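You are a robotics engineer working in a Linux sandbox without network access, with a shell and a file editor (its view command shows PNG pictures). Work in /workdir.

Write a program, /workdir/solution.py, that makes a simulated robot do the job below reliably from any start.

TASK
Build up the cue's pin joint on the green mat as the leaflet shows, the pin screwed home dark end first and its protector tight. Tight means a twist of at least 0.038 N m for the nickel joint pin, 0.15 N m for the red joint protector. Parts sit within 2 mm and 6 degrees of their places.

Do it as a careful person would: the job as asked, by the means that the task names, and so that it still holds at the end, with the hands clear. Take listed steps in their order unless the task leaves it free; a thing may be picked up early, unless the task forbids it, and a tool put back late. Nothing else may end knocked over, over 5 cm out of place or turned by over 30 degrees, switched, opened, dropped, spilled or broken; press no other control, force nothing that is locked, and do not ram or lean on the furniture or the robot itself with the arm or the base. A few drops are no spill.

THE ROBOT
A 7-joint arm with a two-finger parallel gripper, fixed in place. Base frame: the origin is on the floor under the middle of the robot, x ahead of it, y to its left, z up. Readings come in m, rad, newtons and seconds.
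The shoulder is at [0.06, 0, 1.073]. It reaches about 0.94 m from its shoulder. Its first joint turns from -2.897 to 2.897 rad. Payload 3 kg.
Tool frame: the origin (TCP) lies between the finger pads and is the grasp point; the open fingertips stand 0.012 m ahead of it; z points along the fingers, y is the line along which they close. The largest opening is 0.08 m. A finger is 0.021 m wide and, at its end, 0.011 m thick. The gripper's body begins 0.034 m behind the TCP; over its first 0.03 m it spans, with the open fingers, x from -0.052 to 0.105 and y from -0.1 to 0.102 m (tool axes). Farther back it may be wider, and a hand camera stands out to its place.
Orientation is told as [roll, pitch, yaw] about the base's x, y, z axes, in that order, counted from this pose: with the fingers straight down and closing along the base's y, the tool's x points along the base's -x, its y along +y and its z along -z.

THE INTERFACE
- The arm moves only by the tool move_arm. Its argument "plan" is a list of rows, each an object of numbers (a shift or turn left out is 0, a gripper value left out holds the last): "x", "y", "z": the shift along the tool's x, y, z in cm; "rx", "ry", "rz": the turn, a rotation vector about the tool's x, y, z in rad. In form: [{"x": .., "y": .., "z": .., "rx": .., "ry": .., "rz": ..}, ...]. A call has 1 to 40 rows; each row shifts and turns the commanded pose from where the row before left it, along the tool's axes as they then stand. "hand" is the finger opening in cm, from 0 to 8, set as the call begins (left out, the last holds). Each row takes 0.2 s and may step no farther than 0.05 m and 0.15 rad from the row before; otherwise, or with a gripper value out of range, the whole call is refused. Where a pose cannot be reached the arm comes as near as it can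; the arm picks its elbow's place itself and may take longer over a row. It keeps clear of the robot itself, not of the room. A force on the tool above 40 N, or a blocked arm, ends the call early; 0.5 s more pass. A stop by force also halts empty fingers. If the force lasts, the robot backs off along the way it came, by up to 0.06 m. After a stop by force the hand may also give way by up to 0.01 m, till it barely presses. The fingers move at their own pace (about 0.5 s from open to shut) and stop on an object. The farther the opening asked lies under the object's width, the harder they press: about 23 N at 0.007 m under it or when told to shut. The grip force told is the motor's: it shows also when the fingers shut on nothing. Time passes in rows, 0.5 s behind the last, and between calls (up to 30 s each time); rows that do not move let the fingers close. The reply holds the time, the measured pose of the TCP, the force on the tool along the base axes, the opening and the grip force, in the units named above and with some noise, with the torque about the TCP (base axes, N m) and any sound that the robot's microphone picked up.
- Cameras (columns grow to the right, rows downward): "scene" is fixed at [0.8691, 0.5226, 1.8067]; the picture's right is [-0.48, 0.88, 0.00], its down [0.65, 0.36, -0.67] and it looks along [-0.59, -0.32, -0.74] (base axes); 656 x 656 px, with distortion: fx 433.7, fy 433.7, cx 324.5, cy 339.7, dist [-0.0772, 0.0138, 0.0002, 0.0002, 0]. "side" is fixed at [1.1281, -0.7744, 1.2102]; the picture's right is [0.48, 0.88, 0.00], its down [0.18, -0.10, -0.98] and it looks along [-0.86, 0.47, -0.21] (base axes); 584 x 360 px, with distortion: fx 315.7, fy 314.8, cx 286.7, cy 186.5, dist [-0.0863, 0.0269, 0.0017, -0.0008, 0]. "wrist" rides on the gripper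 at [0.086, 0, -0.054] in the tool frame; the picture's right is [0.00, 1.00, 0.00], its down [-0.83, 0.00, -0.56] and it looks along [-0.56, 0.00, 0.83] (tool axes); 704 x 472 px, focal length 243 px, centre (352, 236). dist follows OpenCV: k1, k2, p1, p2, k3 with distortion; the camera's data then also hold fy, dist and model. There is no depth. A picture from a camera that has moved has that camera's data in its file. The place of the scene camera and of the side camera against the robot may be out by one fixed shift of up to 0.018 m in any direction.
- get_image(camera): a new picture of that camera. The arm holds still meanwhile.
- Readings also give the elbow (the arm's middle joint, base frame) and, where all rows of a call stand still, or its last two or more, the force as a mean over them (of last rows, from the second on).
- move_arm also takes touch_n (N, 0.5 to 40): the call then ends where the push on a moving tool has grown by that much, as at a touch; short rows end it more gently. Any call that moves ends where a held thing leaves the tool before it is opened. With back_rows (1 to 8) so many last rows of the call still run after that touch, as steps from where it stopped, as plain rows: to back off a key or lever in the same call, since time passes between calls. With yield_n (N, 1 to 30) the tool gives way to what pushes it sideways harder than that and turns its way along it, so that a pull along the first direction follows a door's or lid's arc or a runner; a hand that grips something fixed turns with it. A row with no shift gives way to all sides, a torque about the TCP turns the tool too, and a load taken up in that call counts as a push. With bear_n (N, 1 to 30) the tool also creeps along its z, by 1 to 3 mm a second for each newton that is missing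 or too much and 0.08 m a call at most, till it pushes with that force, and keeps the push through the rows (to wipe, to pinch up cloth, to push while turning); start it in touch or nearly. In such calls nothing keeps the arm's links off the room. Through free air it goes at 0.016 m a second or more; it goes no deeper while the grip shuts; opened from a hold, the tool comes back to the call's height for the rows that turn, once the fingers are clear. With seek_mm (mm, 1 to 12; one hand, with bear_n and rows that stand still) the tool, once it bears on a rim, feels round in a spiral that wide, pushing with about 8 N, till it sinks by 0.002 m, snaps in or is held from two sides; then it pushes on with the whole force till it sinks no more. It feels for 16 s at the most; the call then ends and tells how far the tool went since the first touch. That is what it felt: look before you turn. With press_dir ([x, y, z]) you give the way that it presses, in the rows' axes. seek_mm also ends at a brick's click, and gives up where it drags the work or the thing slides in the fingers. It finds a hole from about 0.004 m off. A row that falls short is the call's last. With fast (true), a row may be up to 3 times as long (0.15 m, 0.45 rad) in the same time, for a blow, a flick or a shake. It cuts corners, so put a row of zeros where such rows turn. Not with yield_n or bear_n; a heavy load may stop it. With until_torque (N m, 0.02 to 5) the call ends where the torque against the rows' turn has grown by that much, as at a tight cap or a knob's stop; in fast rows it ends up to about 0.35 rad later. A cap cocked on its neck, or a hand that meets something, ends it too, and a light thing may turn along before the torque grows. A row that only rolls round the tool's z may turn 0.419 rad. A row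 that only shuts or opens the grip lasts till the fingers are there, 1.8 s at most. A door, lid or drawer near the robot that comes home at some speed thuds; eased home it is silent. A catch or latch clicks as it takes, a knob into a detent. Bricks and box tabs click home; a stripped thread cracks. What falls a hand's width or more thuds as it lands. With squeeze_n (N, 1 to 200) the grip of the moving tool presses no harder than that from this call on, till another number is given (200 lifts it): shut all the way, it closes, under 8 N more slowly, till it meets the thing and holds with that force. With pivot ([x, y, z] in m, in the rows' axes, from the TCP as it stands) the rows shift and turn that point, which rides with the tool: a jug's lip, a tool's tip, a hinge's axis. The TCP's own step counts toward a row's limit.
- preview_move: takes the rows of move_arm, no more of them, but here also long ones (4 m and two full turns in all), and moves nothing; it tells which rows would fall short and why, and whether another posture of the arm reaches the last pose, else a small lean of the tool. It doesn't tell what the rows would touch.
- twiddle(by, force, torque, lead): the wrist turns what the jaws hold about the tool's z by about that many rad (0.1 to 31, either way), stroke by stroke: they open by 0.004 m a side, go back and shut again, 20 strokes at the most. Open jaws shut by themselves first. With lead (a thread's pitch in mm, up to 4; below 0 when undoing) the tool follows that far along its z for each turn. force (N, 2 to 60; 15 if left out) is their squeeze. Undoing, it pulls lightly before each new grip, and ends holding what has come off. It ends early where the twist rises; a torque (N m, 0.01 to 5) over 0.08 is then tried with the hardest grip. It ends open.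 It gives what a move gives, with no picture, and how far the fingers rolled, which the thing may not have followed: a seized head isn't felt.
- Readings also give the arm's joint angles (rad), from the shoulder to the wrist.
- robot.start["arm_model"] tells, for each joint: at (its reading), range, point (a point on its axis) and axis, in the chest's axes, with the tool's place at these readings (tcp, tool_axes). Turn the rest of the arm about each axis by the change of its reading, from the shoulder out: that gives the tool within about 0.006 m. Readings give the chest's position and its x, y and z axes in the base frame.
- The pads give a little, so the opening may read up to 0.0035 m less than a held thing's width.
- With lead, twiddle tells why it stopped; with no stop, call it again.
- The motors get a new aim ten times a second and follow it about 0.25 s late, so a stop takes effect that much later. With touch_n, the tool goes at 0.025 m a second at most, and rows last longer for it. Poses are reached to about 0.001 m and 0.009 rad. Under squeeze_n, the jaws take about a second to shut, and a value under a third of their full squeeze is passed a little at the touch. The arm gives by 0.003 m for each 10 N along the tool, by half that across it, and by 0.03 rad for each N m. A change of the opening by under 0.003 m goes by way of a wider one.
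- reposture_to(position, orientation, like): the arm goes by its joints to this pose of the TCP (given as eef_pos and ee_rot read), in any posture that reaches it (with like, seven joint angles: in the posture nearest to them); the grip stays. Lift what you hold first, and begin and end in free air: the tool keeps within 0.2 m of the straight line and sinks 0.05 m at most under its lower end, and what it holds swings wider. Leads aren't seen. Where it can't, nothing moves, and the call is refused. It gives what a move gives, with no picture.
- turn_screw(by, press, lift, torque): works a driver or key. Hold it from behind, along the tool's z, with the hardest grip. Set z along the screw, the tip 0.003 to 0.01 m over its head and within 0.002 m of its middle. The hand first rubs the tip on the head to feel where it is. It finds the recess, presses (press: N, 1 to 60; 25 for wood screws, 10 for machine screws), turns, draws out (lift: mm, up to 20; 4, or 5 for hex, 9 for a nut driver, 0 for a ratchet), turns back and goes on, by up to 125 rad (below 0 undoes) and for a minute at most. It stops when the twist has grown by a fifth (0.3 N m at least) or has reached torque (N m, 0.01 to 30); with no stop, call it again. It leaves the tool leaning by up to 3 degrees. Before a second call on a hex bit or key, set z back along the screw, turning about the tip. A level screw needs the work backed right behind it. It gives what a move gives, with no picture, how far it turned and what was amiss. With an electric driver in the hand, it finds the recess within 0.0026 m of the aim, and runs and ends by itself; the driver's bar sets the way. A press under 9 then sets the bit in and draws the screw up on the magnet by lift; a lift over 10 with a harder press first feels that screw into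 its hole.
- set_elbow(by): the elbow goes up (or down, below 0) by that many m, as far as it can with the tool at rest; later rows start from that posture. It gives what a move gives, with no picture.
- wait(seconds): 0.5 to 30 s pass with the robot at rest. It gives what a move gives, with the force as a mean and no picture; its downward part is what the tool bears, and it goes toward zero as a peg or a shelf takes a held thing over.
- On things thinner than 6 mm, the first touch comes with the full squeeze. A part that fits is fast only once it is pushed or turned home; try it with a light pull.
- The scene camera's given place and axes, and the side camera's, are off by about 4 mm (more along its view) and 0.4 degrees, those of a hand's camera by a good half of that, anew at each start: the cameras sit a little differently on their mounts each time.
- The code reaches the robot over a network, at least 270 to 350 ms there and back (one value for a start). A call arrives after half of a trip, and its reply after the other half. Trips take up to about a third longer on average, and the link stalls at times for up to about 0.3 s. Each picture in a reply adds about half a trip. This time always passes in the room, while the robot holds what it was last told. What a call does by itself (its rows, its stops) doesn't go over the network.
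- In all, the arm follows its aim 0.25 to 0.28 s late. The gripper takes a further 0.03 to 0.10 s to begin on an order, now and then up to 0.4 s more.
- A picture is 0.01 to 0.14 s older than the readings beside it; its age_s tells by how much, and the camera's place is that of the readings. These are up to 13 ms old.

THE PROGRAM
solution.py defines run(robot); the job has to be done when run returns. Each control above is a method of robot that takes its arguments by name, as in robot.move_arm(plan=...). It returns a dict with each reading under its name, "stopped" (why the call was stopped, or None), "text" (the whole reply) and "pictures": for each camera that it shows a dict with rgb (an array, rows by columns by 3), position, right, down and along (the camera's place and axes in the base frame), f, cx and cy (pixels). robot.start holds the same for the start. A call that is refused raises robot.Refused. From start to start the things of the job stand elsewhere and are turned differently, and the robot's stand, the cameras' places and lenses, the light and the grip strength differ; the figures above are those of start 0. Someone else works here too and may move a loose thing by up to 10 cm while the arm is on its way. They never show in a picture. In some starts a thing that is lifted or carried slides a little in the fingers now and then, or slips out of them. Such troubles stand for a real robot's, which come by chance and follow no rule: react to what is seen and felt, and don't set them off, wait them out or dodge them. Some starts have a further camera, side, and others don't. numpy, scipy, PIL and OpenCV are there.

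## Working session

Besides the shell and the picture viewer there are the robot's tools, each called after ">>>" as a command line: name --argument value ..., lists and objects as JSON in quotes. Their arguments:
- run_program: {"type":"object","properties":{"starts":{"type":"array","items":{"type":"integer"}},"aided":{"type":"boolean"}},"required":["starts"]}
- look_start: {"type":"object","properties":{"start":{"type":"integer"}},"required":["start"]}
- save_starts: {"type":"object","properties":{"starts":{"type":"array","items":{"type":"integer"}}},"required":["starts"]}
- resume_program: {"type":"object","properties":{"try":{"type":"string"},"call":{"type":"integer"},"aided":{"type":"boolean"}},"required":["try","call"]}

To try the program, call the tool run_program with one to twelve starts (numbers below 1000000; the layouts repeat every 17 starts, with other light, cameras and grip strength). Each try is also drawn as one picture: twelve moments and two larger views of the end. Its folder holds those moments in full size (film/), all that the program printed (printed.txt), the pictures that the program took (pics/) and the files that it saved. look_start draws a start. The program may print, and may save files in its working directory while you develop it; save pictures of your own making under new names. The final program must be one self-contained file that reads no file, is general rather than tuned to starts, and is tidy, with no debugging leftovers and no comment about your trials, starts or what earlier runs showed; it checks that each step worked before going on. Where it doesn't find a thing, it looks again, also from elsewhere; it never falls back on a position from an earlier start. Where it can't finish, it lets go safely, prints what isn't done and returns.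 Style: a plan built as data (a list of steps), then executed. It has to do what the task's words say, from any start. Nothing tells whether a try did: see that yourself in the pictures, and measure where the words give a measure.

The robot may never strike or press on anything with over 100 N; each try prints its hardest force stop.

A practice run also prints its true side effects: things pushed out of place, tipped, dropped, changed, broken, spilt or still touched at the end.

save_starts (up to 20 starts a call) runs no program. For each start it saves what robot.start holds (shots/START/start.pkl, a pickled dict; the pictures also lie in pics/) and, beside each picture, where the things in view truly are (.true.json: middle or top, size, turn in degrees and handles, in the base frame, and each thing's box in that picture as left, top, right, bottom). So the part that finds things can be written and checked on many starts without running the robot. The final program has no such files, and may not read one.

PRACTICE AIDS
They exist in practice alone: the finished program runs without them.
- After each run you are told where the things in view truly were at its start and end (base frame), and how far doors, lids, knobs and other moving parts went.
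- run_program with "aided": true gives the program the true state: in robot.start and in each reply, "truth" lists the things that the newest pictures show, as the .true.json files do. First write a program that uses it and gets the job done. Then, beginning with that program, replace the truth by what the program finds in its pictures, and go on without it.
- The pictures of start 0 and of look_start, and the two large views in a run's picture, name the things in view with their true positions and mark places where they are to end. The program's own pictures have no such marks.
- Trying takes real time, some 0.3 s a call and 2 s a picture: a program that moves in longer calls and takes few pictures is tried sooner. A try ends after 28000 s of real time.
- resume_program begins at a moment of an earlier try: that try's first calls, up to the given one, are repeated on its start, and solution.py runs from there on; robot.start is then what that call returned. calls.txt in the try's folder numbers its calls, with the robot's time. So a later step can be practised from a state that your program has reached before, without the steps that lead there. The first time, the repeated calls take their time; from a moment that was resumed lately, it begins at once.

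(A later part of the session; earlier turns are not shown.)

```bash
cd /workdir && cat src/h_job.py
```

```text
# --------------------------------------------------------------------------
# The job
# --------------------------------------------------------------------------

@dataclass(frozen=True)
class Fit:
    """Heights of a part's foot over the bench: where it meets the cue, where it comes to rest, where it belongs."""
    meets: float
    rests: float
    home: float
    torque: float = 0.0


THREAD_PITCH, THREAD_TRAVEL = 2.54, 10.2 * MM
PIN_HOME = 44 * MM
FITS = {
    BLACK: Fit(CUE_HEIGHT, SHOULDER_HEIGHT, SHOULDER_HEIGHT),
    PURPLE: Fit(CUE_HEIGHT, SHOULDER_HEIGHT + 4 * MM, SHOULDER_HEIGHT + 4 * MM),
    BRASS: Fit(CUE_HEIGHT, SHOULDER_HEIGHT + 10 * MM, SHOULDER_HEIGHT + 10 * MM),
    COLLAR: Fit(CUE_HEIGHT, SHOULDER_HEIGHT + 14 * MM, SHOULDER_HEIGHT + 14 * MM),
    PIN: Fit(CUE_HEIGHT, PIN_HOME + THREAD_TRAVEL, PIN_HOME, 0.06),
    PROTECTOR: Fit(PIN_HOME + PIN.length + 2 * MM, CUE_HEIGHT + 1 * MM + THREAD_TRAVEL, CUE_HEIGHT + 1 * MM, 0.2),
}

CHANGED = 0.125

# Camera places (x, y, height) and yaws in the station's frame, counted from its y axis.
SURVEY = [((0.16, 0.0, 0.26), 2.1), ((0.13, -0.25, 0.25), 0.25), ((0.0, -0.17, 0.25), 0.0),
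          ((-0.13, -0.25, 0.25), -0.25), ((-0.16, 0.0, 0.26), -2.0)]

# Offsets, along and across the camera's view, at which a part is offered to the cue, in rounds.
OFFERS = MM * np.array([[(0.7, 0), (0, 0), (0, 0), (-1, 0), (1, 0)],
                        [(0, 0), (-2, 0), (2, 0), (0, 1), (0, -1)],
                        [(0, 0), (-3, 0), (3, 0), (-4.5, 0), (4.5, 0)]])


class Job:
    """The steps of the job, and what they know between them."""

    def __init__(self, robot):
        self.arm = Arm(robot)
        self.start_pictures = robot.start["pictures"]
        self.station = self.bench = self.tone = self.cue = None
        self.surveys, self.candidates = 0, {}
        self.fitted = []
        self.tried = {}
        self.grasp = self.held = None
        self.cue_view = self.screw_height = None

    # ---- getting about

    def on_cue(self, height):
        return self.cue + height * UP

    def cruise_height(self, pose):
        """A height at which the hand, so turned, and what it holds pass over everything."""
        points = hand_points(FULL_OPENING)
        if self.held:
            points = np.concatenate([points, self.held.skin()])
        on_cue = [shape for shape in self.tried if not (self.held and shape is self.held.shape)]
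        tallest = max([0.09] + [FITS[shape].rests + shape.length for shape in on_cue])
        lean = np.hypot(*pose.axes[:2, 2])
        return self.station.origin[2] + max(tallest + 0.02 - np.min(points @ pose.axes[2]), 0.13 + 0.04 * lean)

    def drawn_in(self, pose, far_edge):
        """A pose moved, if need be, over the mat and well into the arm's reach."""
        place = self.station.to_world(np.clip(self.station.to_local(pose.origin),
                                              (-0.15, -0.26, 0), (0.15, far_edge, 1)))
        ray = (place - SHOULDER) * [1, 1, 0]
        return Frame(place - unit(ray) * max(0.0, np.linalg.norm(ray) - 0.76), pose.axes)

    def way_to(self, goal):
        """Poses that lead up and across to above a goal, turning only over the middle of the mat."""
        ends = self.arm.aim, goal
        height = max(map(self.cruise_height, ends))
        way = [pose.at_height(max(height, pose.origin[2])) for pose in ends]
        if np.linalg.norm(rotation_between(ends[0].axes, goal.axes)) > 0.3:
            leaning = min(-pose.axes[2, 2] for pose in ends) < 0.9
            way[1:1] = [self.drawn_in(pose, -0.08 if leaning else 0.0) for pose in way]
        return way

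    def reachable(self, goal):
        return self.arm.can_reach(*self.way_to(goal), goal)

    def travel(self, goal):
        self.arm.go(*self.way_to(goal))
        self.approach(goal)

    def approach(self, goal):
        """Go straight to a pose, gently, with nothing to be touched on the way."""
        if np.linalg.norm(goal.origin - self.arm.aim.origin) > 2 * MM and self.arm.feel_toward(goal, 3, 4 * MM):
            raise Trouble("the hand met something on its way down")

    def rise(self):
        aim = self.arm.aim
        self.arm.go(aim.at_height(max(self.cruise_height(aim), aim.origin[2])), step=0.012)

    def room_about(self, place, shape, with_cue):
        things = self.bench.others(shape)
        if with_cue:
            things += [self.as_fitted(SHAFT, CLAMP.height), self.as_fitted(TENON, SHOULDER_HEIGHT)]
            things += [self.as_fitted(fitted, FITS[fitted].home) for fitted in self.fitted]
        return Room(self.bench, things, place)

    def as_fitted(self, shape, foot_height):
        return Thing(shape, self.on_cue(foot_height + shape.length / 2), UP)

    # ---- looking

    def look(self):
        view, hand = self.arm.look()
        if self.tone is not None:
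            view.balance(self.tone)
        return view, hand

    def look_from(self, camera, yaw):
        axes = hand_axes(yaw)
        pose = self.drawn_in(Frame(camera - axes @ self.arm.mount.origin, axes), 0.0)
        self.arm.go(*self.way_to(pose), pose.at_height(max(pose.origin[2], self.cruise_height(pose))))
        return self.look()[0]

    def look_round(self, point, turns):
        """Close views of a point on the bench from several sides."""
        above = np.append(point[:2], self.station.origin[2] + 0.19)
        yaws = bearing_of(point) + np.array(turns)
        return [self.look_from(above - 0.11 * heading(yaw), yaw) for yaw in yaws]

    def find_work_place(self):
        """Find the mat and the clamp from high up, first where the start's pictures show the mat."""
        start = self.arm.pose
        height = start.origin[2] - 0.3
        guesses = [rough_mat(View(picture), height) for picture in self.start_pictures.values()]
        targets = [guess[0] for guess in guesses if guess][:1]
        targets += [SHOULDER * [1, 1, 0] + 0.55 * heading(bearing_of(start.origin) + swing) + (height + 0.12) * UP
                    for swing in (0.0, 0.8, 1.6, 0.8, 0.0, -0.8, -1.6)]
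        for _ in range(10):
            if not targets:
                break
            target = targets.pop(0)
            yaw = bearing_of(target)
            over = Frame(target - 0.09 * heading(yaw), hand_axes(yaw)).at_height(max(start.origin[2], target[2] + 0.33))
            pictures = []
            for side in (-0.07, 0.0, 0.07):
                self.arm.go(over.shifted(side * over.axes[:, 1]))
                pictures.append(self.arm.shoot())
            views = [View(picture) for picture in pictures]
            rough = rough_mat(views[1], height)
            self.station = rough and find_station(views, *rough)
            if self.station:
                return self.arm.calibrate(pictures)
            if rough and np.linalg.norm(rough[0] - target) > 0.05:
                targets.insert(0, rough[0])
        raise Trouble("the green mat with the clamp is not to be seen")

    def survey(self):
        """Look over the mat from five sides, each time from other places, and find the board and the loose parts."""
        self.arm.set_fingers(FULL_OPENING)
        self.tone = None
        aside = 0.035 * heading(2.4 * self.surveys) * (self.surveys > 0)
        self.surveys += 1
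        views = [self.look_from(self.station.to_world(camera + aside), self.station.yaw + np.pi / 2 + yaw)
                 for camera, yaw in SURVEY]
        if self.cue_view is None:
            self.station = refine_station(views, self.station, 2 * MM)
        self.tone = mat_tone(views, self.station)
        for view in views:
            view.balance(self.tone)
        if self.cue_view is None:
            self.locate_cue(views)
        board = find_board(views[1:] + views[:1], self.station)
        if board is None:
            raise Trouble("the parts board is not to be seen")
        self.bench = Bench(self.station, board, leaflet_foot(views, self.station))
        round_places = self.bench.round_places(views, 12)
        self.candidates = {}
        for shape in (PROTECTOR, COLLAR, PURPLE, BLACK, BRASS, PIN):
            if shape not in self.fitted:
                self.candidates[shape] = self.bench.candidates(views, shape, round_places)
                self.bench.parts.update({shape: thing for thing in self.candidates[shape][:1]})

    def locate_cue(self, views):
        self.cue = find_cue(views + self.look_round(self.station.origin, (-0.6, 1.4, 0.4)), self.station)
        self.station = self.station.at_height(self.cue[2])
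        self.cue_view = self.look_at_cue()

    def sides_of(self, thing):
        """Turns from which to look at a part: at its ends and its side, or from two new sides if it is upright."""
        if tilt_of(thing.axis) < 0.01:
            return np.array([-0.5, 1.1]) + (1.1, 0.0, -1.1, 2.0)[self.surveys % 4]
        end_on = (np.arctan2(thing.axis[1], thing.axis[0]) - bearing_of(thing.centre) + 2.36) % np.pi - 2.36
        return np.clip(end_on + np.arange(3) * np.pi / 2, -1.9, 3.4)

    def inspect(self, shape):
        """Look closely at what the survey took for a part, and return the part."""
        if shape not in self.candidates:
            self.survey()
        candidates = self.candidates.pop(shape)
        best = max(map(self.bench.rating, candidates), default=0.0)
        for thing in candidates:
            if self.bench.rating(thing) < max(best - 0.1, 0.3):
                break
            views = self.look_round(thing.centre, self.sides_of(thing))
            thing = self.bench.settle(views, thing)
            if self.bench.rating(thing) > (FOUND_SCORE if shape is PIN else SURE_SCORE):
                self.bench.parts[shape] = foot_first(views, thing)
                return self.bench.parts[shape]
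        raise Trouble(f"the {shape.name} is not to be seen")

    def cue_shift(self, view):
        """How far from its known place a view shows the cue."""
        things = [self.as_fitted(shape, FITS[shape].home).reshaped(CLOSE_UP[shape])
                  for shape in self.fitted if shape not in SCREWED][-2:]
        things += [self.as_fitted(SHAFT, CLAMP.height)]
        things += [self.as_fitted(TENON, SHOULDER_HEIGHT)] * (COLLAR not in self.fitted)
        edges = [tube_edges(thing.shape, thing.centre[None], thing.axis[None], view.camera.origin) for thing in things]
        edges.append(placed_edges(CLAMP.edges(3 * MM), np.append(self.cue, self.station.yaw)[None]))
        points, steps = (np.concatenate(both, 1) for both in zip(*edges))
        return fit_edges([view], lambda shifts, _: (points + shifts[:, None], steps),
                         np.zeros(3), [1.5 * MM, 1.5 * MM, 1 * MM])[0]

    def look_at_cue(self):
        """A view of the cue, always from the same place, with its camera set right by the cue."""
        view, = self.look_round(self.cue, [0.4])
        view.camera = view.camera.shifted(-self.cue_shift(view))
        return view

    def sees_screw(self, shape, height):
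        """Whether a screwed part stands on the cue, near a height; notes how high its foot is."""
        views = self.look_round(self.cue, (-0.2, 0.9))
        seen = refit(views, self.as_fitted(shape, height), [0.5 * MM, 0.5 * MM, 5 * MM, 0, 0], blurs=(2.0, 1.0, 0))
        self.screw_height = seen.foot[2] - self.cue[2]
        return seen.score > FOUND_SCORE

    def has_arrived(self, shape):
        """Whether a part is seen at rest on the cue: a tube shows by the change where it belongs."""
        fit = FITS[shape]
        if shape in SCREWED:
            return self.sees_screw(shape, fit.rests) and self.screw_height < fit.rests + 5 * MM
        view = self.look_at_cue()
        angles = bearing_of(self.cue) + 0.4 + np.pi + np.linspace(-1.5, 1.5, 25)
        wall = [self.on_cue(fit.home + level) + 9.7 * MM * heading(angle)
                for level, angle in product(np.arange(shape.length, 3 * MM, -4 * MM), angles)]
        change, exposure = (view.read(view.tone, points)[0] - self.cue_view.read(self.cue_view.tone, points)[0]
                            for points in (wall, self.station.to_world(CLAMP.top_points(6 * MM))))
        if np.mean(np.linalg.norm((change - np.median(exposure, 0)) * [0.4, 1, 1], axis=-1)) < CHANGED:
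            return False
        self.cue_view = view
        return True

    # ---- handling

    def check_hold(self):
        if not self.arm.holds(self.grasp.width):
            raise Trouble(f"the {self.held.shape.name} has slipped out")

    def holds_sideways(self):
        """Whether the hand has to lean far over to bring the held part upright."""
        return tilt_of(self.held.axis) > 0.7

    def tried_at(self, thing):
        """The grasps already tried on a part where it now is."""
        return [grasp for grasp in self.tried.setdefault(thing.shape, [])
                if np.linalg.norm(grasp.pose.origin - thing.centre) < 0.025]

    def choose_grasp(self, thing):
        """The best way to take a part, preferring one not yet tried, or None."""
        grasps = [*grasps_for(thing, self.bench), *grasps_for(thing, self.bench, makeshift=True)]
        for grasp, other in product(grasps, self.tried_at(thing)):
            grasp.cost += 4 * MM * (np.linalg.norm(rotation_between(grasp.pose.axes, other.pose.axes)) < 0.3)
        return self.room_about(thing.centre, thing.shape, with_cue=True).best(grasps, self.reachable)

    def choose_slide(self, thing):
        """A way to lay the shut fingertips on a part, and a shift that takes it into the open."""
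        room = self.room_about(thing.centre, thing.shape, with_cue=True)
        for press, shift in product(room.ranked(presses_for(thing))[:40], room.free_slides(thing)):
            room_at_end = room.clearance(replace(press, pose=press.pose.shifted(shift)))
            if room_at_end >= min(room.clearance(press), 3 * MM) and self.reachable(press.pose):
                return press, shift
        raise Trouble(f"the hand has no room at the {thing.shape.name}")

    def slide_out(self, thing):
        """Draw a cornered part over the mat with the fingertips."""
        press, shift = self.choose_slide(thing)
        self.tried[thing.shape].append(press)
        self.arm.set_fingers(0.0)
        self.travel(press.pose.shifted(6 * MM * UP))
        if not self.arm.feel_toward(press.pose.shifted(-3 * MM * UP), 1.5, 0.35 * MM):
            raise Trouble(f"the {thing.shape.name} is no longer where it was")
        self.arm.press(4, 4)
        self.arm.press(4, 30, shift)
        self.rise()
        self.arm.set_fingers(FULL_OPENING)

    def pick(self, thing, grasp):
        """Take a part. A last look on the way down may be blocked, so it counts only at the first try there."""
        shape, first_try = thing.shape, not self.tried_at(thing)
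        self.tried[shape].append(grasp)
        self.arm.set_fingers(grasp.opening)
        self.travel(grasp.pose.shifted(0.03 * UP))
        if first_try:
            seen = refit([self.look()[0]], thing, [2 * MM, 2 * MM, 0, 0, 0])
            if seen.score < FOUND_SCORE - 0.05 or np.linalg.norm(seen.centre - thing.centre) > 4 * MM:
                raise Trouble(f"the {shape.name} is no longer where it was")
        self.approach(grasp.pose.shifted(4 * MM * grasp.low * UP))
        if grasp.low and not self.arm.touch_down(grasp.pose):
            raise Trouble(f"the fingertips do not get down beside the {shape.name}")
        self.arm.set_fingers(0.0)
        if not self.arm.holds(grasp.width):
            self.arm.set_fingers(grasp.opening)
            raise Trouble(f"the fingers did not get the {shape.name}")
        self.grasp, self.held = grasp, centred(thing.within(grasp.pose))
        if shape not in SCREWED and self.held.axis[2] > 0:
            self.held.axis = -self.held.axis
        self.draw_from_under(thing)
        self.rise()
        del self.bench.parts[shape]

    def draw_from_under(self, thing):
        """Slide a held part clear of any other that rests on it."""
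        for other in self.bench.others(thing.shape):
            offset = other.centre - thing.centre
            overlap = thing.shape.radius + other.shape.radius - np.hypot(*offset[:2])
            if overlap > 1 * MM and offset[2] > 2 * MM:
                self.arm.feel_toward(self.arm.aim.shifted(-unit(offset * [1, 1, 0]) * (overlap + 4 * MM)), 4, 1 * MM)

    def better_place(self):
        """A pose in which to put the held part on the mat so that it can be taken well."""
        for spot in free_spots(self.bench)[:24:4]:
            room = self.room_about(spot, self.held.shape, with_cue=True)
            poses = [resting_pose(self.held, self.grasp.width, turn(yaw * UP) @ self.grasp.pose.axes, spot)
                     for yaw in np.arange(12) * np.pi / 6]
            for option in room.ranked(replace(self.grasp, pose=pose, cost=awkwardness(pose)) for pose in poses):
                thing = self.held.out_of(option.pose)
                if (not thing.lying or room.ranked(grasps_for(thing, self.bench))) and self.reachable(option.pose):
                    return option.pose
        raise Trouble("the mat has no free spot")

    def set_down(self):
        """Put the held part on a free spot of the mat; the pin goes back into its holder if it came from there."""
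        thing = self.held.out_of(self.grasp.pose)
        pose = self.grasp.pose if thing.shape is PIN and not thing.lying else self.better_place()
        self.arm.go(*self.way_to(pose))
        if not self.arm.feel_toward(pose.shifted(4 * MM * UP), 3, 4 * MM):
            self.arm.touch_down(pose)
        self.expect(self.held.out_of(pose))
        self.release(self.grasp.opening)

    def expect(self, thing):
        """Note where a part that the hand has moved should come to rest."""
        axis = unit(thing.axis * [1, 1, 0]) if thing.lying else UP
        self.candidates[thing.shape] = [Thing(thing.shape, self.bench.grounded(thing.shape, thing.centre, axis), axis, 1)]

    def fetch(self, shape):
        """Get a part into the fingers, moving it into the open first where it cannot be taken well."""
        for _ in range(4):
            thing = self.inspect(shape)
            grasp = self.choose_grasp(thing)
            slides = not thing.lying and shape not in SCREWED
            if slides and (grasp is None or len(self.tried_at(thing)) == 3):
                self.slide_out(thing)
                continue
            if grasp is None:
                raise Trouble(f"the hand has no room at the {shape.name}")
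            self.pick(thing, grasp)
            if not grasp.makeshift:
                return
            self.set_down()
        raise Trouble(f"the {shape.name} cannot be taken well")

    def release(self, opening):
        self.arm.set_fingers(opening)
        self.grasp = self.held = None
        self.rise()

    def measure_held(self):
        """See how the held part sits in the fingers, its axis being upright."""
        view, hand = self.look()
        self.check_hold()
        locate = held_from_side if self.holds_sideways() else held_from_above
        self.held = centred(locate(view, self.held.out_of(hand)).within(hand))

    def learn_from_miss(self):
        """With the held part resting on the cue's end, see where the hand and the part truly are."""
        view, hand = self.look()
        held = self.held.out_of(hand)
        view.hide(replace(held, shape=replace(held.shape, radius=held.shape.radius + 2 * MM)).skin())
        shift = np.clip(self.cue_shift(view), -3 * MM, 3 * MM)
        ray = unit(held.foot - view.camera.origin)
        gap = self.cue[2] + shift[2] + FITS[held.shape].meets - held.foot[2]
        slide = np.clip(gap * ray[2] / (ray[2] ** 2 + 0.03), -12 * MM, 12 * MM)
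        self.held = centred(replace(held, centre=held.centre + slide * ray).within(hand))
        self.arm.aim = hand.shifted(-shift)

    def foot_height(self):
        return self.held.out_of(self.arm.pose).foot[2] - self.cue[2]

    def sink(self, force, rests, yield_n):
        """Let the held part go down under a light push for as long as it will."""
        while True:
            before = self.foot_height()
            self.arm.press(force, 10, yield_n=yield_n)
            self.check_hold()
            if self.foot_height() > before - 1.5 * MM or self.foot_height() < rests + 1 * MM:
                return

    def bring_over_cue(self, yaw):
        """Bring the held part upright to just above the cue. An early touch tells how far it has slid down."""
        meets = FITS[self.held.shape].meets
        for _ in range(2):
            gripped = self.held
            self.arm.go(*self.way_to(upright_pose(gripped, yaw, self.on_cue(meets + 0.03))))
            self.measure_held()
            if not self.arm.feel_toward(upright_pose(self.held, yaw, self.on_cue(meets + 0.012)), 3, 2 * MM):
                return
            slide = (gripped.out_of(self.arm.pose).foot - self.on_cue(meets))[2]
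            self.held = replace(gripped, centre=gripped.centre - slide * gripped.axis)
        raise Trouble(f"the {self.held.shape.name} meets something above the cue")

    def offer(self, yaw, offset):
        """Offer the held part to the cue at an offset; tells whether it went on."""
        fit = FITS[self.held.shape]
        pose = upright_pose(self.held, yaw, self.on_cue(fit.meets) + turn(yaw * UP) @ np.append(offset, 0.0))
        self.arm.go(pose.at_height(self.arm.aim.origin[2]))
        self.arm.feel_toward(pose.shifted(-9 * MM * UP), 1.5, 1.5 * MM)
        self.sink(2, fit.rests, 1)
        depth = fit.meets - self.foot_height()
        if depth > 7 * MM and self.foot_height() > fit.rests - 5 * MM:
            return True
        if depth < 7 * MM and not self.holds_sideways():
            self.learn_from_miss()
        self.arm.go(self.arm.aim.shifted((7 * MM + max(0.0, depth)) * UP), step=0.004)
        return False

    def insert(self):
        """Bring the held part to the cue and let it down as far as it goes without turning."""
        shape = self.held.shape
        fit, opening = FITS[shape], 2 * shape.radius + 10 * MM
        seat = self.on_cue(fit.rests)
        poses = [upright_pose(self.held, yaw, seat) for yaw in self.station.yaw + np.arange(24) * np.pi / 12]
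        room = self.room_about(seat, shape, with_cue=False)
        best = room.best([Grasp(pose, 0.0, opening, awkwardness(pose)) for pose in poses], self.reachable)
        if best is None:
            raise Trouble("the hand has no room at the cue")
        yaw = best.pose.yaw
        askew = shape.thin and tilt_of(self.held.out_of(self.grasp.pose).axis) > 0.1
        for offsets in OFFERS[:1] if askew else OFFERS:
            self.bring_over_cue(yaw)
            if any(self.offer(yaw, offset) for offset in offsets):
                break
        else:
            raise Trouble(f"the {shape.name} does not go on")
        for force in (2, 4, 8):
            if self.foot_height() > fit.rests + 2 * MM:
                self.sink(force, fit.rests, 1.5)
        if self.foot_height() > fit.rests + 6 * MM:
            raise Trouble(f"the {shape.name} sticks")
        self.release(opening)

    def put_on(self, shape):
        """Take a part to the cue, unless it got there at an earlier attempt, and see that it is on."""
        if not (self.tried.get(shape) and self.has_arrived(shape)):
            self.fetch(shape)
            self.insert()
            if not self.has_arrived(shape):
                raise Trouble(f"the {shape.name} is not seen on the cue")
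        self.fitted.append(shape)
        self.bench.parts.pop(shape, None)

    def take_hold(self, shape):
        """Grip a screwed part on the cue from above, letting it centre the hand."""
        spot = self.on_cue(self.screw_height + shape.length / 2 + (28 * MM if shape is PIN else 3 * MM))
        self.arm.set_fingers(2 * shape.radius + 16 * MM)
        self.travel(Frame(spot, hand_axes(bearing_of(spot) + YAW_MIDDLE)))
        self.arm.call("move_arm", plan=[{}] * 10, hand=0, yield_n=1.5)
        if not self.arm.holds(2 * shape.radius):
            raise Trouble(f"the fingers did not get the {shape.name}")

    def confirm_home(self, shape):
        self.arm.set_fingers(2 * shape.radius + 16 * MM)
        self.rise()
        if not self.sees_screw(shape, FITS[shape].home + 2 * MM) or self.screw_height > FITS[shape].home + 2 * MM:
            raise Trouble(f"the {shape.name} is not seen to be home")

    def screw_home(self, shape):
        self.take_hold(shape)
        for _ in range(3):
            if self.arm.call("twiddle", by=15, force=15, torque=FITS[shape].torque, lead=THREAD_PITCH):
                break
        self.confirm_home(shape)

    def tighten(self, shape):
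        """Turn a part that is home until the wrist feels the twist asked for."""
        self.take_hold(shape)
        stopped = self.arm.call("move_arm", plan=[{"rz": 0.02}] * 40, until_torque=FITS[shape].torque)
        self.confirm_home(shape)
        if "torque" not in (stopped or ""):
            raise Trouble(f"the {shape.name} does not take the twist")

    def withdraw(self):
        clear = self.drawn_in(self.arm.aim, -0.12)
        self.arm.go(*self.way_to(clear.at_height(self.station.origin[2] + 0.25)))

    def let_go(self):
        """Put down what the hand holds, lift the empty hand and forget where the parts were."""
        self.candidates = {}
        if self.held and self.arm.holds(self.grasp.width):
            self.rise()
            self.set_down()
        elif self.station:
            self.release(self.arm.opening + 10 * MM * (self.arm.opening < 0.03))


PLAN = [
    ("find the green mat", Job.find_work_place),
    ("find the parts", Job.survey),
    ("put on the black joint ring", Job.put_on, BLACK),
    ("put on the purple stitch ring", Job.put_on, PURPLE),
    ("put on the brass joint ring", Job.put_on, BRASS),
    ("put on the cream collar", Job.put_on, COLLAR),
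    ("put in the pin, dark end first", Job.put_on, PIN),
    ("screw the pin home", Job.screw_home, PIN),
    ("tighten the pin", Job.tighten, PIN),
    ("put on the protector", Job.put_on, PROTECTOR),
    ("screw the protector home", Job.screw_home, PROTECTOR),
    ("tighten the protector", Job.tighten, PROTECTOR),
    ("take the hand away", Job.withdraw),
]
ATTEMPTS = 7


def attempt(robot, label, action, *arguments):
    """Run an action; tells whether it worked."""
    try:
        action(*arguments)
    except (Trouble, robot.Refused, ValueError) as trouble:
        print(f"{label}: {trouble}")
        return False
    return True


def run(robot):
    job = Job(robot)
    for number, (label, action, *arguments) in enumerate(PLAN):
        for _ in range(ATTEMPTS):
            if attempt(robot, label, action, job, *arguments):
                break
            any(attempt(robot, "let go", job.let_go) for _ in range(3))
        else:
            print("Not done: " + "; ".join(step[0] for step in PLAN[number:]))
            return
    print("The pin joint is built.")
```

```bash
cd /workdir && cat src/f_arm.py hooks.py; ls shots | head; cat shots/0/pics/*scene*.true.json 2>/dev/null | head -80; ls runs | tail -20
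```

```text
# --------------------------------------------------------------------------
# The arm, its hand and its camera
# --------------------------------------------------------------------------

SHOULDER = np.array([0.06, 0.0, 1.073])
TIP = 12 * MM
FULL_OPENING = 80 * MM
YAW_MIDDLE, YAW_PLAY = 0.78, 2.85
BULGES, BULGE_RADIUS = np.array([(0, 55.5, -78), (0, -53.5, -84)]) * MM, 55.5 * MM


def hand_boxes(opening, closed):
    """Boxes (low and high corner) that hold the hand as it closes from one opening to another.

    The first two are the fingertips.
    """
    inner, outer = closed / 2 / MM, opening / 2 / MM
    fingers = [((-10.5, inner, -8), (10.5, outer + 14, 12)), ((-10.5, inner, -20), (10.5, outer + 20, -8)),
               ((-10.5, inner, -34), (10.5, outer + 27, -20))]
    boxes = [np.sort(np.multiply(box, [1, side, 1]), 0) for box in fingers for side in (1, -1)]
    boxes += [((-32, -104, -100), (32, 104, -34)), ((-54, -17, -81), (0, 17, -45)),
              ((26, -14, -98), (80, 14, -62)), ((72, -14, -84), (107, 14, -49)), ((-55, -90, -250), (55, 55, -100))]
    return np.array(boxes, float) * MM


def box_corners(boxes):
    picks = np.array(list(np.ndindex(2, 2, 2)))
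    return boxes[:, picks, np.arange(3)]


def hand_points(opening):
    """Points on the outside of the hand; the first sixteen are those of the fingertips."""
    ways = unit([way for way in product((-1, 0, 1), repeat=3) if any(way)])
    bulges = BULGES[:, None] + 1.05 * BULGE_RADIUS * ways
    return np.concatenate([box_corners(hand_boxes(opening, 0.0)).reshape(-1, 3), *bulges])


def pad_edges(opening):
    """Edges of the finger pads that the hand camera sees, in the tool frame."""
    half = opening / 2 / MM
    segments = np.array([[(8.7, 2, 9.1), (8.7, 11, 9.1)], [(-8.7, 2, -5.65), (-8.7, 8, -5.65)],
                         [(8.7, 9.27, -5), (8.7, 9.27, 8.5)], [(8.7, 14.14, -4), (8.7, 14.14, 8)],
                         [(8, 8.28, -5.65), (-8, 8.28, -5.65)]]) + (0, half, 0)
    return straight_edges(np.concatenate([segments, segments * [1, -1, 1]]) * MM, 1.5 * MM)


def bearing_of(point):
    return float(np.arctan2(point[1] - SHOULDER[1], point[0] - SHOULDER[0]))


def wrist_yaw(pose):
    """A pose's yaw, counted so that a change between two of them stays in the wrist's range."""
    middle = bearing_of(pose.origin) + YAW_MIDDLE
    return middle + wrap(pose.yaw - middle)


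def within_reach(pose):
    """Whether the arm's length and the wrist's range allow a pose."""
    ray = pose.to_world([0, 0, -0.21]) - SHOULDER
    along = ray @ pose.axes[:, 2]
    stretch = np.hypot(np.sqrt(ray @ ray - along ** 2) - 0.088, along)
    play = YAW_PLAY - 0.5 * tilt_of(pose.axes[:, 2])
    return stretch < 0.710 and abs(wrist_yaw(pose) - bearing_of(pose.origin) - YAW_MIDDLE) < play


def poses_between(start, goal, step, angle=0.14):
    """Poses on the straight way from start (left out) to goal, at most a step and an angle apart."""
    yaws = wrist_yaw(start), wrist_yaw(goal)
    leans = [turn(-yaw * UP) @ pose.axes for yaw, pose in zip(yaws, (start, goal))]
    tipping, shift = rotation_between(*leans), goal.origin - start.origin
    swing = np.linalg.norm(tipping) + abs(yaws[1] - yaws[0])
    count = int(np.ceil(max(np.linalg.norm(shift) / step, swing / angle, 1)))
    return [Frame(start.origin + share * shift,
                  turn(np.interp(share, (0, 1), yaws) * UP) @ leans[0] @ turn(share * tipping))
            for share in np.arange(1, count + 1) / count]


class Arm:
    """Moves the hand to poses in the base frame and takes calibrated pictures."""

    def __init__(self, robot):
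        self.robot, self.reading = robot, robot.start
        self.aim = self.pose
        self.given_mounts, self.mount, self.roll = [], None, None

    @property
    def pose(self):
        axes = Rotation.from_euler("xyz", self.reading["ee_rot"]).as_matrix() @ FINGERS_DOWN
        return Frame(np.array(self.reading["eef_pos"], float), axes)

    @property
    def opening(self):
        return self.reading["grip_width"]

    def call(self, control, **arguments):
        """Use a control after which the arm's aim is where it stands; tells why it stopped, if it did."""
        self.reading = getattr(self.robot, control)(**arguments)
        self.aim = self.pose
        return self.reading["stopped"]

    def rows(self, goals, step, angle=0.14):
        """The rows that lead through goals, with a rest at each."""
        poses = [self.aim]
        for goal in goals:
            poses += poses_between(poses[-1], goal, step, angle) + [goal]
        changes = [np.append(100 * a.to_local(b.origin), rotation_between(a.axes, b.axes))
                   for a, b in zip(poses, poses[1:])]
        return [dict(zip(("x", "y", "z", "rx", "ry", "rz"), change.tolist())) for change in changes]

    def can_reach(self, *goals):
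        reply = self.robot.preview_move(plan=self.rows(goals, 0.3, 0.45))
        return "would fall short" not in reply

    def go(self, *goals, step=0.04, **options):
        """Move through poses in free air."""
        rows = self.rows(goals, step)
        for first in range(0, len(rows), 40):
            stopped = self.call("move_arm", plan=rows[first:first + 40], **options)
            if stopped:
                raise Trouble(f"a move was stopped ({stopped})")
        self.arrive(goals[-1])

    def arrive(self, goal):
        """Take a goal as the aim, drawn toward the readings so that their noise averages out."""
        miss, twist = self.pose.origin - goal.origin, rotation_between(goal.axes, self.pose.axes)
        if np.linalg.norm(miss) > 8 * MM or np.linalg.norm(twist) > 0.05:
            raise Trouble("the hand did not get to its goal")
        self.aim = Frame(goal.origin + miss * [0.3, 0.3, 0.2], goal.axes @ turn(0.3 * twist))

    def feel_toward(self, goal, force, step):
        """Move straight toward a pose until a touch; tells whether there was one."""
        start, way = self.aim, unit(goal.origin - self.aim.origin)
        rows = self.rows([goal], max(step, np.linalg.norm(goal.origin - start.origin) / 38))
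        if not self.call("move_arm", plan=rows, touch_n=force):
            self.arrive(goal)
            return False
        self.aim = start.shifted(way * (way @ (self.pose.origin - start.origin)))
        return True

    def press(self, force, rows, shift=(0, 0, 0), **options):
        """Bear down with a force, on the spot or along a level shift."""
        row = dict(zip("xyz", (shift @ self.aim.axes * 100 / rows).tolist()))
        down = (-UP @ self.aim.axes).tolist()
        return self.call("move_arm", plan=[row] * rows, bear_n=force, press_dir=down, **options)

    def touch_down(self, pose):
        """Feel for the surface and stay just clear of it, since fingers that drag on it jam.

        Tells whether the hand then stands at the height of a pose.
        """
        touched = self.feel_toward(pose.shifted(-3 * MM * UP), 1.5, 0.35 * MM)
        aim = self.aim
        if touched:
            self.press(1.5, 4)
            for lift in (1.1 * MM, 0.5 * MM, 0.5 * MM):
                self.call("move_arm", plan=self.rows([self.aim.shifted(lift * UP)], 1.0) + [{}] * 4)
                if self.reading["mean force"][2] < 0.4:
                    break
        self.aim = aim.at_height(self.pose.origin[2])
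        return abs(self.aim.origin[2] - pose.origin[2]) < 3.5 * MM

    def holds(self, width):
        return abs(self.opening - (width - 1.2 * MM)) < 2.5 * MM

    def set_fingers(self, opening):
        aim = self.aim
        if not self.call("move_arm", plan=[{}] * 3, hand=100 * min(opening, FULL_OPENING)):
            self.aim = aim

    def shoot(self):
        """A picture of the hand camera, as given."""
        picture = self.robot.get_image(camera="wrist")["pictures"]["wrist"]
        self.given_mounts.append(self.pose.inverse().compose(camera_of(picture)))
        return picture

    def given_mount(self):
        return Frame(np.mean([mount.origin for mount in self.given_mounts], 0),
                     Rotation.from_matrix([mount.axes for mount in self.given_mounts]).mean().as_matrix())

    def calibrate(self, pictures):
        """Find the camera's true place on the hand from the open fingers in its pictures."""
        given = self.given_mount()
        views = [View(picture, given) for picture in pictures]
        points, steps = pad_edges(self.opening)

        def edges_at(changes, _):
            rolls = turn(changes[:, 3:] * given.axes[:, 2])
            return (points - given.origin - changes[:, None, :3]) @ rolls + given.origin, steps @ rolls

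        change, _ = fit_edges(views, edges_at, np.zeros(4), np.array([2.5, 2.5, 2.5, 4]) * MM)
        self.roll = turn([0, 0, change[3]])
        self.mount = Frame(given.origin + change[:3], given.axes @ self.roll)

    def look(self):
        """A view from the hand camera with the hand masked, and the hand's pose in it."""
        picture = self.shoot()
        given = camera_of(picture)
        told = given.compose(self.given_mount().inverse())
        hand = Frame((told.origin + self.pose.origin) / 2, given.axes @ self.roll @ self.mount.axes.T)
        view = View(picture, hand.compose(self.mount))
        for corners in box_corners(hand_boxes(self.opening, self.opening)[:7]):
            view.hide(hand.to_world(corners))
        return view, hand


# ======================= DEV LOGGING (not part of the final program) =======================
import time as _time, os as _os, pickle as _pickle
_LOG=open('log.txt','w'); _T={}; _J={}
np.set_printoptions(precision=1,suppress=True,linewidth=250)
def log(*a): print(*a,file=_LOG,flush=True)
_print=print
def print(*a,**k):
    _print(*a,**k)
    if 'file' not in k: _print('!!',*a,file=_LOG,flush=True)
def _short(r):
    f=lambda v,k=1:' '.join('%.1f'%(x*k) for x in v)
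    ex=[x[:150] for x in r['text'].split('\n') if not x.startswith(('joint','elbow','chest','stops so','time_s','eef_pos','ee_rot','ft_force','mean force','torque:','grip_width','grasp_force'))]
    ex=' | '.join(ex).replace('the force on the tool changed by as much as was asked','TOUCH').split('; the commanded')[0]
    return 't%.0f p %s r %s F %s M %.2f w %.1f g %.0f %s'%(r['time_s'],f(r['eef_pos'],1000),' '.join('%.2f'%x for x in r['ee_rot']),f(r.get('mean force',r['ft_force'])),r['torque'][2],r['grip_width']*1000,r['grasp_force'],ex)
class _Robot:
    def __init__(s,r): s.r=r; s.start=r.start; s.Refused=r.Refused; s.n=0; s.k=0
    def __getattr__(s,name):
        def f(**kw):
            s.n+=1; r=getattr(s.r,name)(**kw)
            for t in r.get('truth',[]) if name=='get_image' else []: _T[t['name']]=t
            if name=='preview_move':
                if 'would fall short' in r: log('    #%d preview short'%s.n,str(r['would fall short'])[:150])
            elif name=='get_image': s.k+=1
            else: log('    #%d'%s.n,name.replace('move_arm','mv%d'%len(kw.get('plan',[]))),*['%s=%.3g'%(k,v) for k,v in kw.items() if k not in('plan','press_dir')],_short(r))
            return r
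        return f
def _desc(t):
    s='%s %s tilt %.0f sc %.2f'%(t.shape.name.split()[0],t.centre*1000,np.degrees(tilt_of(t.axis)),t.score)
    if t.shape.name in _T: s+=' err %s ttilt %s'%((t.centre-_T[t.shape.name]['centre'])*1000,_T[t.shape.name].get('tilt'))
    return s
def _wrap(cls,name,after=None,before=None):
    f=getattr(cls,name) if cls else globals()[name]
    def g(*a,**k):
        if before: before(*a,**k)
        r=f(*a,**k)
        if after: after(r,*a,**k)
        return r
    setattr(cls,name,g) if cls else globals().__setitem__(name,g)
def _sv(r,j):
    log('SURVEY pic',j.arm.robot.k,'station',j.station.origin*1000,'cue',j.cue*1000,'board',j.station.to_local(j.bench.board.origin)*1000,'mount',j.arm.mount.origin*1000)
    log('  WHERE',*['%s%s/%s'%(n.split()[0][:3],(j.station.to_local(_T[n]['centre'])*1000).round().astype(int),_T[n].get('tilt')) for n in [s.name for s in j.candidates][:] if n in _T and np.linalg.norm(np.array(_T[n]['centre'])-_J.setdefault(n,np.array(_T[n]['centre'])))>0.005])
    for sh,c in j.candidates.items(): log('  ',_desc(c[0]) if c else sh.name+' NONE',['%.2f'%j.bench.rating(x) for x in c])
def _look(r,a):
    _J['n']=_J.get('n',0)+1; v,h=r
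    with open('views.pkl','ab') as f: _pickle.dump((a.robot.k,a.robot.n,v.camera.origin,v.camera.axes,h.origin,h.axes,a.opening,getattr(_J['job'],'tone',None)),f)
_wrap(Job,'survey',_sv); _wrap(Arm,'look',_look); _wrap(Job,'__init__',lambda r,j,_:_J.__setitem__('job',j))
_wrap(Bench,'settle',lambda r,b,views,t: len(views)<5 and log('  CLOSE pic',_J['job'].arm.robot.k,_desc(r),'rating %.2f'%b.rating(r)))
_wrap(Job,'choose_slide',lambda r,j,t:log('  SLIDE',(r[1]@j.station.axes)*1000,'lean %.0f room %.1f'%(np.degrees(np.arcsin(-r[0].pose.axes[2,0])),1000*j.room_about(t.centre,t.shape,True).clearance(r[0]))))
_wrap(Job,'better_place',lambda r,j:log('  SETDOWN',j.station.to_local(r.origin)*1000,'yaw %.2f'%(r.yaw-j.station.yaw)))
_wrap(None,'refit',lambda r,views,t,*a,**k: len(views)==1 and log('  ONE pic',_J['job'].arm.robot.k,_desc(r),'moved',(r.centre-t.centre)*1000))
_wrap(Room,'best',lambda g,R,gs,*a:log('  NOPOSE') if g is None else log('  POSE',g.pose.origin*1000,'MAKESHIFT'*g.makeshift,'yaw %.2f lean %.0f w %.0f low %d cost %.1f room %.1f'%(wrist_yaw(g.pose)-bearing_of(g.pose.origin),np.degrees(np.arcsin(-g.pose.axes[2,0])),g.opening*1000,g.low,g.cost*1000,R.clearance(g)*1000)))
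_held=lambda r,j,*a:log('  HELD',j.held.centre*1000,'pitch %.1f'%np.degrees(np.arctan2(-j.held.axis[0],-j.held.axis[2])))
_wrap(Job,'measure_held',_held); _wrap(Job,'pick',_held)
_wrap(Job,'offer',lambda r,j,yaw,o:log('  OFFER',j.held.shape.name.split()[0],o*1000,r,))
_wrap(Job,'sink',lambda r,j,f,rests,y:log('  SINK %s over rest %.1f'%(f,(j.foot_height()-rests)*1000)))
_wrap(Job,'sees_screw',lambda r,j,sh,h:log('  CHECK pic',j.arm.robot.k,r,'sc %.2f'%_J['last'].score,'over home %.1f'%((j.screw_height-FITS[sh].home)*1000)))
_wrap(None,'refit',lambda r,*a,**k:_J.__setitem__('last',r))
_wrap(View,'read',lambda r,v,im,p:_J.__setitem__('tn',_J.get('tn',[0])[-3:]+[r[0]]) if r[0].ndim==2 and r[0].shape[1]==3 else 0)
_wrap(Job,'has_arrived',lambda r,j,sh:sh not in SCREWED and log('  ARRIVED pic',j.arm.robot.k,r,'%.2f'%np.linalg.norm((_J['tn'][0]-_J['tn'][1]-np.median(_J['tn'][2]-_J['tn'][3],0))*[.4,1,1],axis=-1).mean()))
_wrap(Job,'learn_from_miss',lambda r,j:log('  MISS pic',j.arm.robot.k,((j.held.out_of(j.arm.aim).foot-j.cue)@turn(j.arm.aim.yaw*UP))[:2]*1000,'held',j.held.centre*1000))
_wrap(Arm,'touch_down',lambda r,a,p:log('  DOWN %.1f'%((a.aim.origin-p.origin)[2]*1000)))
def _truth(j):
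    t=_T.get(j.held.shape.name)
    if t: log('  TRUE in hand',j.arm.pose.to_local(t['centre'])*1000,'tilt',t['tilt'],'centre',t['centre'])
_wrap(Job,'measure_held',lambda r,j,*a:_truth(j))
_wrap(None,'attempt',before=lambda rb,label,*a:log('STEP',label,'real %.0f cpu %.0f'%(_time.time()-_t0,_time.process_time())))
_wrap(None,'foot_first',lambda r,v,t:t.lying and t.shape in SCREWED and [log('  DARK %.2f'%footness(v,r,w*r.axis)) for w in (-1,1)])
PLAN[1]=(PLAN[1][0],Job.survey)
_run=run; _t0=_time.time()
def run(robot):
    try: _run(_Robot(robot))
    except Exception:
        import traceback; log(traceback.format_exc()); raise
    import resource; log('END real %.0f cpu %.0f mb %d'%(_time.time()-_t0,_time.process_time(),resource.getrusage(0).ru_maxrss//1024))
0
1
10
11
12
13
14
15
16
2
{"time_s": 0.0, "things": [{"name": "black joint ring", "centre": [0.177, 0.398, 0.742], "size": [0.023, 0.023, 0.004], "yaw": -114.0, "tilt": 0, "foot_top_z": [0.74, 0.744], "box": [398, 414, 406, 421]}, {"name": "purple stitch ring", "centre": [0.395, 0.512, 0.743], "size": [0.023, 0.023, 0.006], "yaw": 178.0, "tilt": 0, "foot_top_z": [0.74, 0.746], "box": [406, 496, 415, 505]}, {"name": "brass joint ring", "centre": [0.119, 0.538, 0.742], "size": [0.023, 0.023, 0.004], "yaw": 170.0, "tilt": 0, "foot_top_z": [0.74, 0.744], "box": [450, 418, 458, 426]}, {"name": "cream joint collar", "centre": [0.259, 0.496, 0.753], "size": [0.023, 0.023, 0.016], "yaw": 34.0, "tilt": 31, "foot_top_z": [0.738, 0.768], "box": [419, 448, 430, 457]}, {"name": "nickel joint pin", "centre": [0.371, 0.453, 0.788], "size": [0.009, 0.009, 0.076], "yaw": 0.0, "tilt": 0, "foot_top_z": [0.75, 0.826], "box": [392, 467, 399, 480]}, {"name": "red joint protector", "centre": [0.391, 0.389, 0.751], "size": [0.022, 0.022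, 0.048], "yaw": -180.0, "tilt": 90, "foot_top_z": [0.738, 0.764], "box": [358, 468, 378, 484]}]}031_start85
031_start86
031_start87
031_start88
031_start89
031_start90
031_start91
031_start92
031_start93
032_start89
033_start100
033_start101
033_start94
033_start95
033_start96
033_start97
033_start98
033_start99
034_start94
034_start95
```

```bash
cd /workdir && cat src/a_head.py; tail -30 runs/034_start94/log.txt | cut -c1-600; cat runs/034_start94/printed.txt | tail -30
```

```text
"""Build the cue's pin joint on the green mat.

The hand camera is calibrated against the finger pads, the parts are found by
fitting their shapes to the edges in several pictures, and each is then put on
the cue by touch, in the leaflet's order. PLAN, at the end, lists the steps.
"""
from dataclasses import dataclass, replace
from itertools import product

import cv2
import numpy as np
from scipy.spatial.transform import Rotation

MM = 0.001
UP = np.array([0.0, 0.0, 1.0])
FINGERS_DOWN = np.diag([-1.0, 1.0, -1.0])


class Trouble(Exception):
    """A step went wrong in a way that another attempt may mend."""


# --------------------------------------------------------------------------
# Geometry
# --------------------------------------------------------------------------

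def unit(v):
    v = np.asarray(v, float)
    return v / np.maximum(np.linalg.norm(v, axis=-1, keepdims=True), 1e-12)


def turn(rotvec):
    return Rotation.from_rotvec(rotvec).as_matrix()


def rotation_between(axes, other):
    """The rotation vector, in the first axes, that turns them into the other."""
    return Rotation.from_matrix(axes.T @ other).as_rotvec()


def heading(angle):
    return np.array([np.cos(angle), np.sin(angle), 0.0])


def wrap(angle):
    return (angle + np.pi) % (2 * np.pi) - np.pi


def tilt_of(axis):
    """Angle between an axis, taken either way round, and the vertical."""
    return float(np.arccos(min(1.0, abs(axis[2]))))


def across(axis):
    """Two unit vectors square to each axis and to one another."""
    helper = np.where(np.abs(axis[..., 2:]) < 0.9, UP, [1.0, 0.0, 0.0])
    first = unit(np.cross(helper, axis))
    return first, np.cross(axis, first)


def hand_axes(yaw, lean=0.0):
    """Tool axes with the camera looking toward yaw and the fingers leaning that way."""
    return turn(yaw * UP) @ FINGERS_DOWN @ turn([0.0, -lean, 0.0])


@dataclass
class Frame:
    """A place and three axes (the columns of axes)."""
    origin: np.ndarray
    axes: np.ndarray

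    def to_world(self, points):
        return np.asarray(points, float) @ self.axes.T + self.origin

    def to_local(self, points):
        return (np.asarray(points, float) - self.origin) @ self.axes

    def compose(self, inner):
        return Frame(self.to_world(inner.origin), self.axes @ inner.axes)

    def inverse(self):
        return Frame(-self.origin @ self.axes, self.axes.T)

    def shifted(self, by):
        return Frame(self.origin + by, self.axes)

    def at_height(self, height):
        return Frame(np.append(self.origin[:2], height), self.axes)

    @property
    def yaw(self):
        return float(np.arctan2(-self.axes[0, 1], self.axes[1, 1]))


def level_frame(origin, yaw):
    return Frame(np.asarray(origin, float), turn(yaw * UP))


    #315 mv17 t1662 p 300.1 720.2 913.6 r 0.00 0.01 2.17 F 0.5 0.2 0.7 M 0.01 w 37.8 g 0 
  CHECK pic 84 True sc 0.74 over home -2.0
STEP a real 1637 cpu 59
ANGLE red joint protector {}
STEP c real 1638 cpu 59
    #318 mv3 hand=3.78 t1665 p 300.1 720.2 913.6 r 0.00 0.01 2.17 F -0.1 -0.0 0.1 M -0.01 w 37.8 g 0 
    #319 mv4 t1667 p 289.2 753.5 912.5 r 0.00 0.00 2.06 F 0.6 -1.1 0.7 M 0.01 w 37.8 g 0 
    #320 mv18 touch_n=3 t1671 p 289.5 754.2 847.6 r 0.00 0.00 2.06 F -0.1 0.4 -0.2 M 0.04 w 37.8 g 0 
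    #321 mv10 hand=0 yield_n=1.5 t1674 p 289.8 754.2 847.9 r 0.00 0.00 2.05 F 0.8 0.6 -0.0 M -0.06 w 21.2 g 28 
    #323 mv3 t1690 p 289.8 754.2 847.9 r 0.00 0.00 2.05 F 0.7 0.4 0.0 M 0.02 w 21.2 g 28 
    #324 mv3 t1705 p 289.8 754.3 847.9 r 0.00 0.00 2.03 F 0.1 0.1 -0.3 M 0.01 w 21.2 g 28 
    #326 mv3 t1721 p 289.8 754.3 847.9 r 0.00 0.00 2.02 F 0.1 -0.1 -0.2 M 0.06 w 21.2 g 29 
    #327 mv3 t1736 p 289.8 754.3 847.9 r -0.00 0.00 2.01 F 2.5 0.2 -0.2 M 0.01 w 21.2 g 28 
    #329 mv3 t1752 p 289.8 754.3 847.9 r 0.00 0.00 2.00 F 1.3 -0.2 -0.1 M 0.26 w 21.2 g 28 
    #330 mv3 t1767 p 289.8 754.3 847.8 r 0.00 0.00 1.99 F 0.8 -0.1 0.2 M 0.19 w 21.2 g 28 
    #332 mv3 t1783 p 289.8 754.4 847.8 r 0.00 0.00 1.98 F 0.8 0.2 0.1 M 0.21 w 21.2 g 28 
    #333 mv3 t1798 p 289.9 754.4 847.9 r 0.00 0.00 1.97 F 0.2 0.1 0.0 M 0.24 w 21.2 g 28 
    #335 mv3 t1814 p 289.9 754.3 847.9 r 0.00 -0.00 1.95 F 0.2 1.1 0.2 M 0.21 w 21.2 g 28 
    #336 mv3 t1829 p 289.9 754.2 847.8 r 0.00 0.00 1.94 F 1.4 5.4 0.1 M 0.30 w 21.2 g 28 
    #338 mv3 t1845 p 289.9 754.1 847.8 r -0.00 -0.00 1.93 F 1.5 6.1 0.3 M 0.38 w 21.2 g 28 
    #339 mv3 t1860 p 290.0 754.2 847.8 r 0.00 0.00 1.92 F 0.7 1.4 0.2 M 0.28 w 21.2 g 28 
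    #341 mv3 t1875 p 290.0 754.2 847.8 r 0.00 0.00 1.92 F 0.4 0.4 0.1 M 0.43 w 21.2 g 28 
    #342 mv3 t1891 p 290.0 754.3 847.8 r -0.00 0.00 1.90 F 0.3 -0.1 1.9 M 0.43 w 21.1 g 29 
    #344 mv3 t1906 p 290.0 754.3 847.8 r -0.00 0.00 1.89 F 2.4 0.9 2.5 M 0.43 w 21.1 g 28 
    #345 mv3 t1922 p 289.9 754.4 847.8 r -0.00 0.00 1.88 F 2.5 1.4 2.8 M 0.45 w 21.1 g 28 
CURVE red joint protector 1 -0.048 -0.018 0.006 0.027 0.040 0.129 0.163 0.107 0.062 0.128 0.127 0.200 0.239 0.355 0.377 0.340
    #346 mv3 hand=3.78 t1923 p 289.0 754.2 847.1 r 0.00 0.00 1.86 F 0.4 0.1 0.2 M 0.00 w 38.4 g 0 
    #347 mv7 t1926 p 288.4 754.9 912.9 r 0.00 0.00 1.86 F 0.6 -0.6 0.5 M -0.01 w 38.4 g 0 
!! The pin joint is built.
END real 1951 cpu 59 mb 230
screw: the nickel joint pin is not seen to be home
tighten: the nickel joint pin is not seen to be home
The pin joint is built.
```

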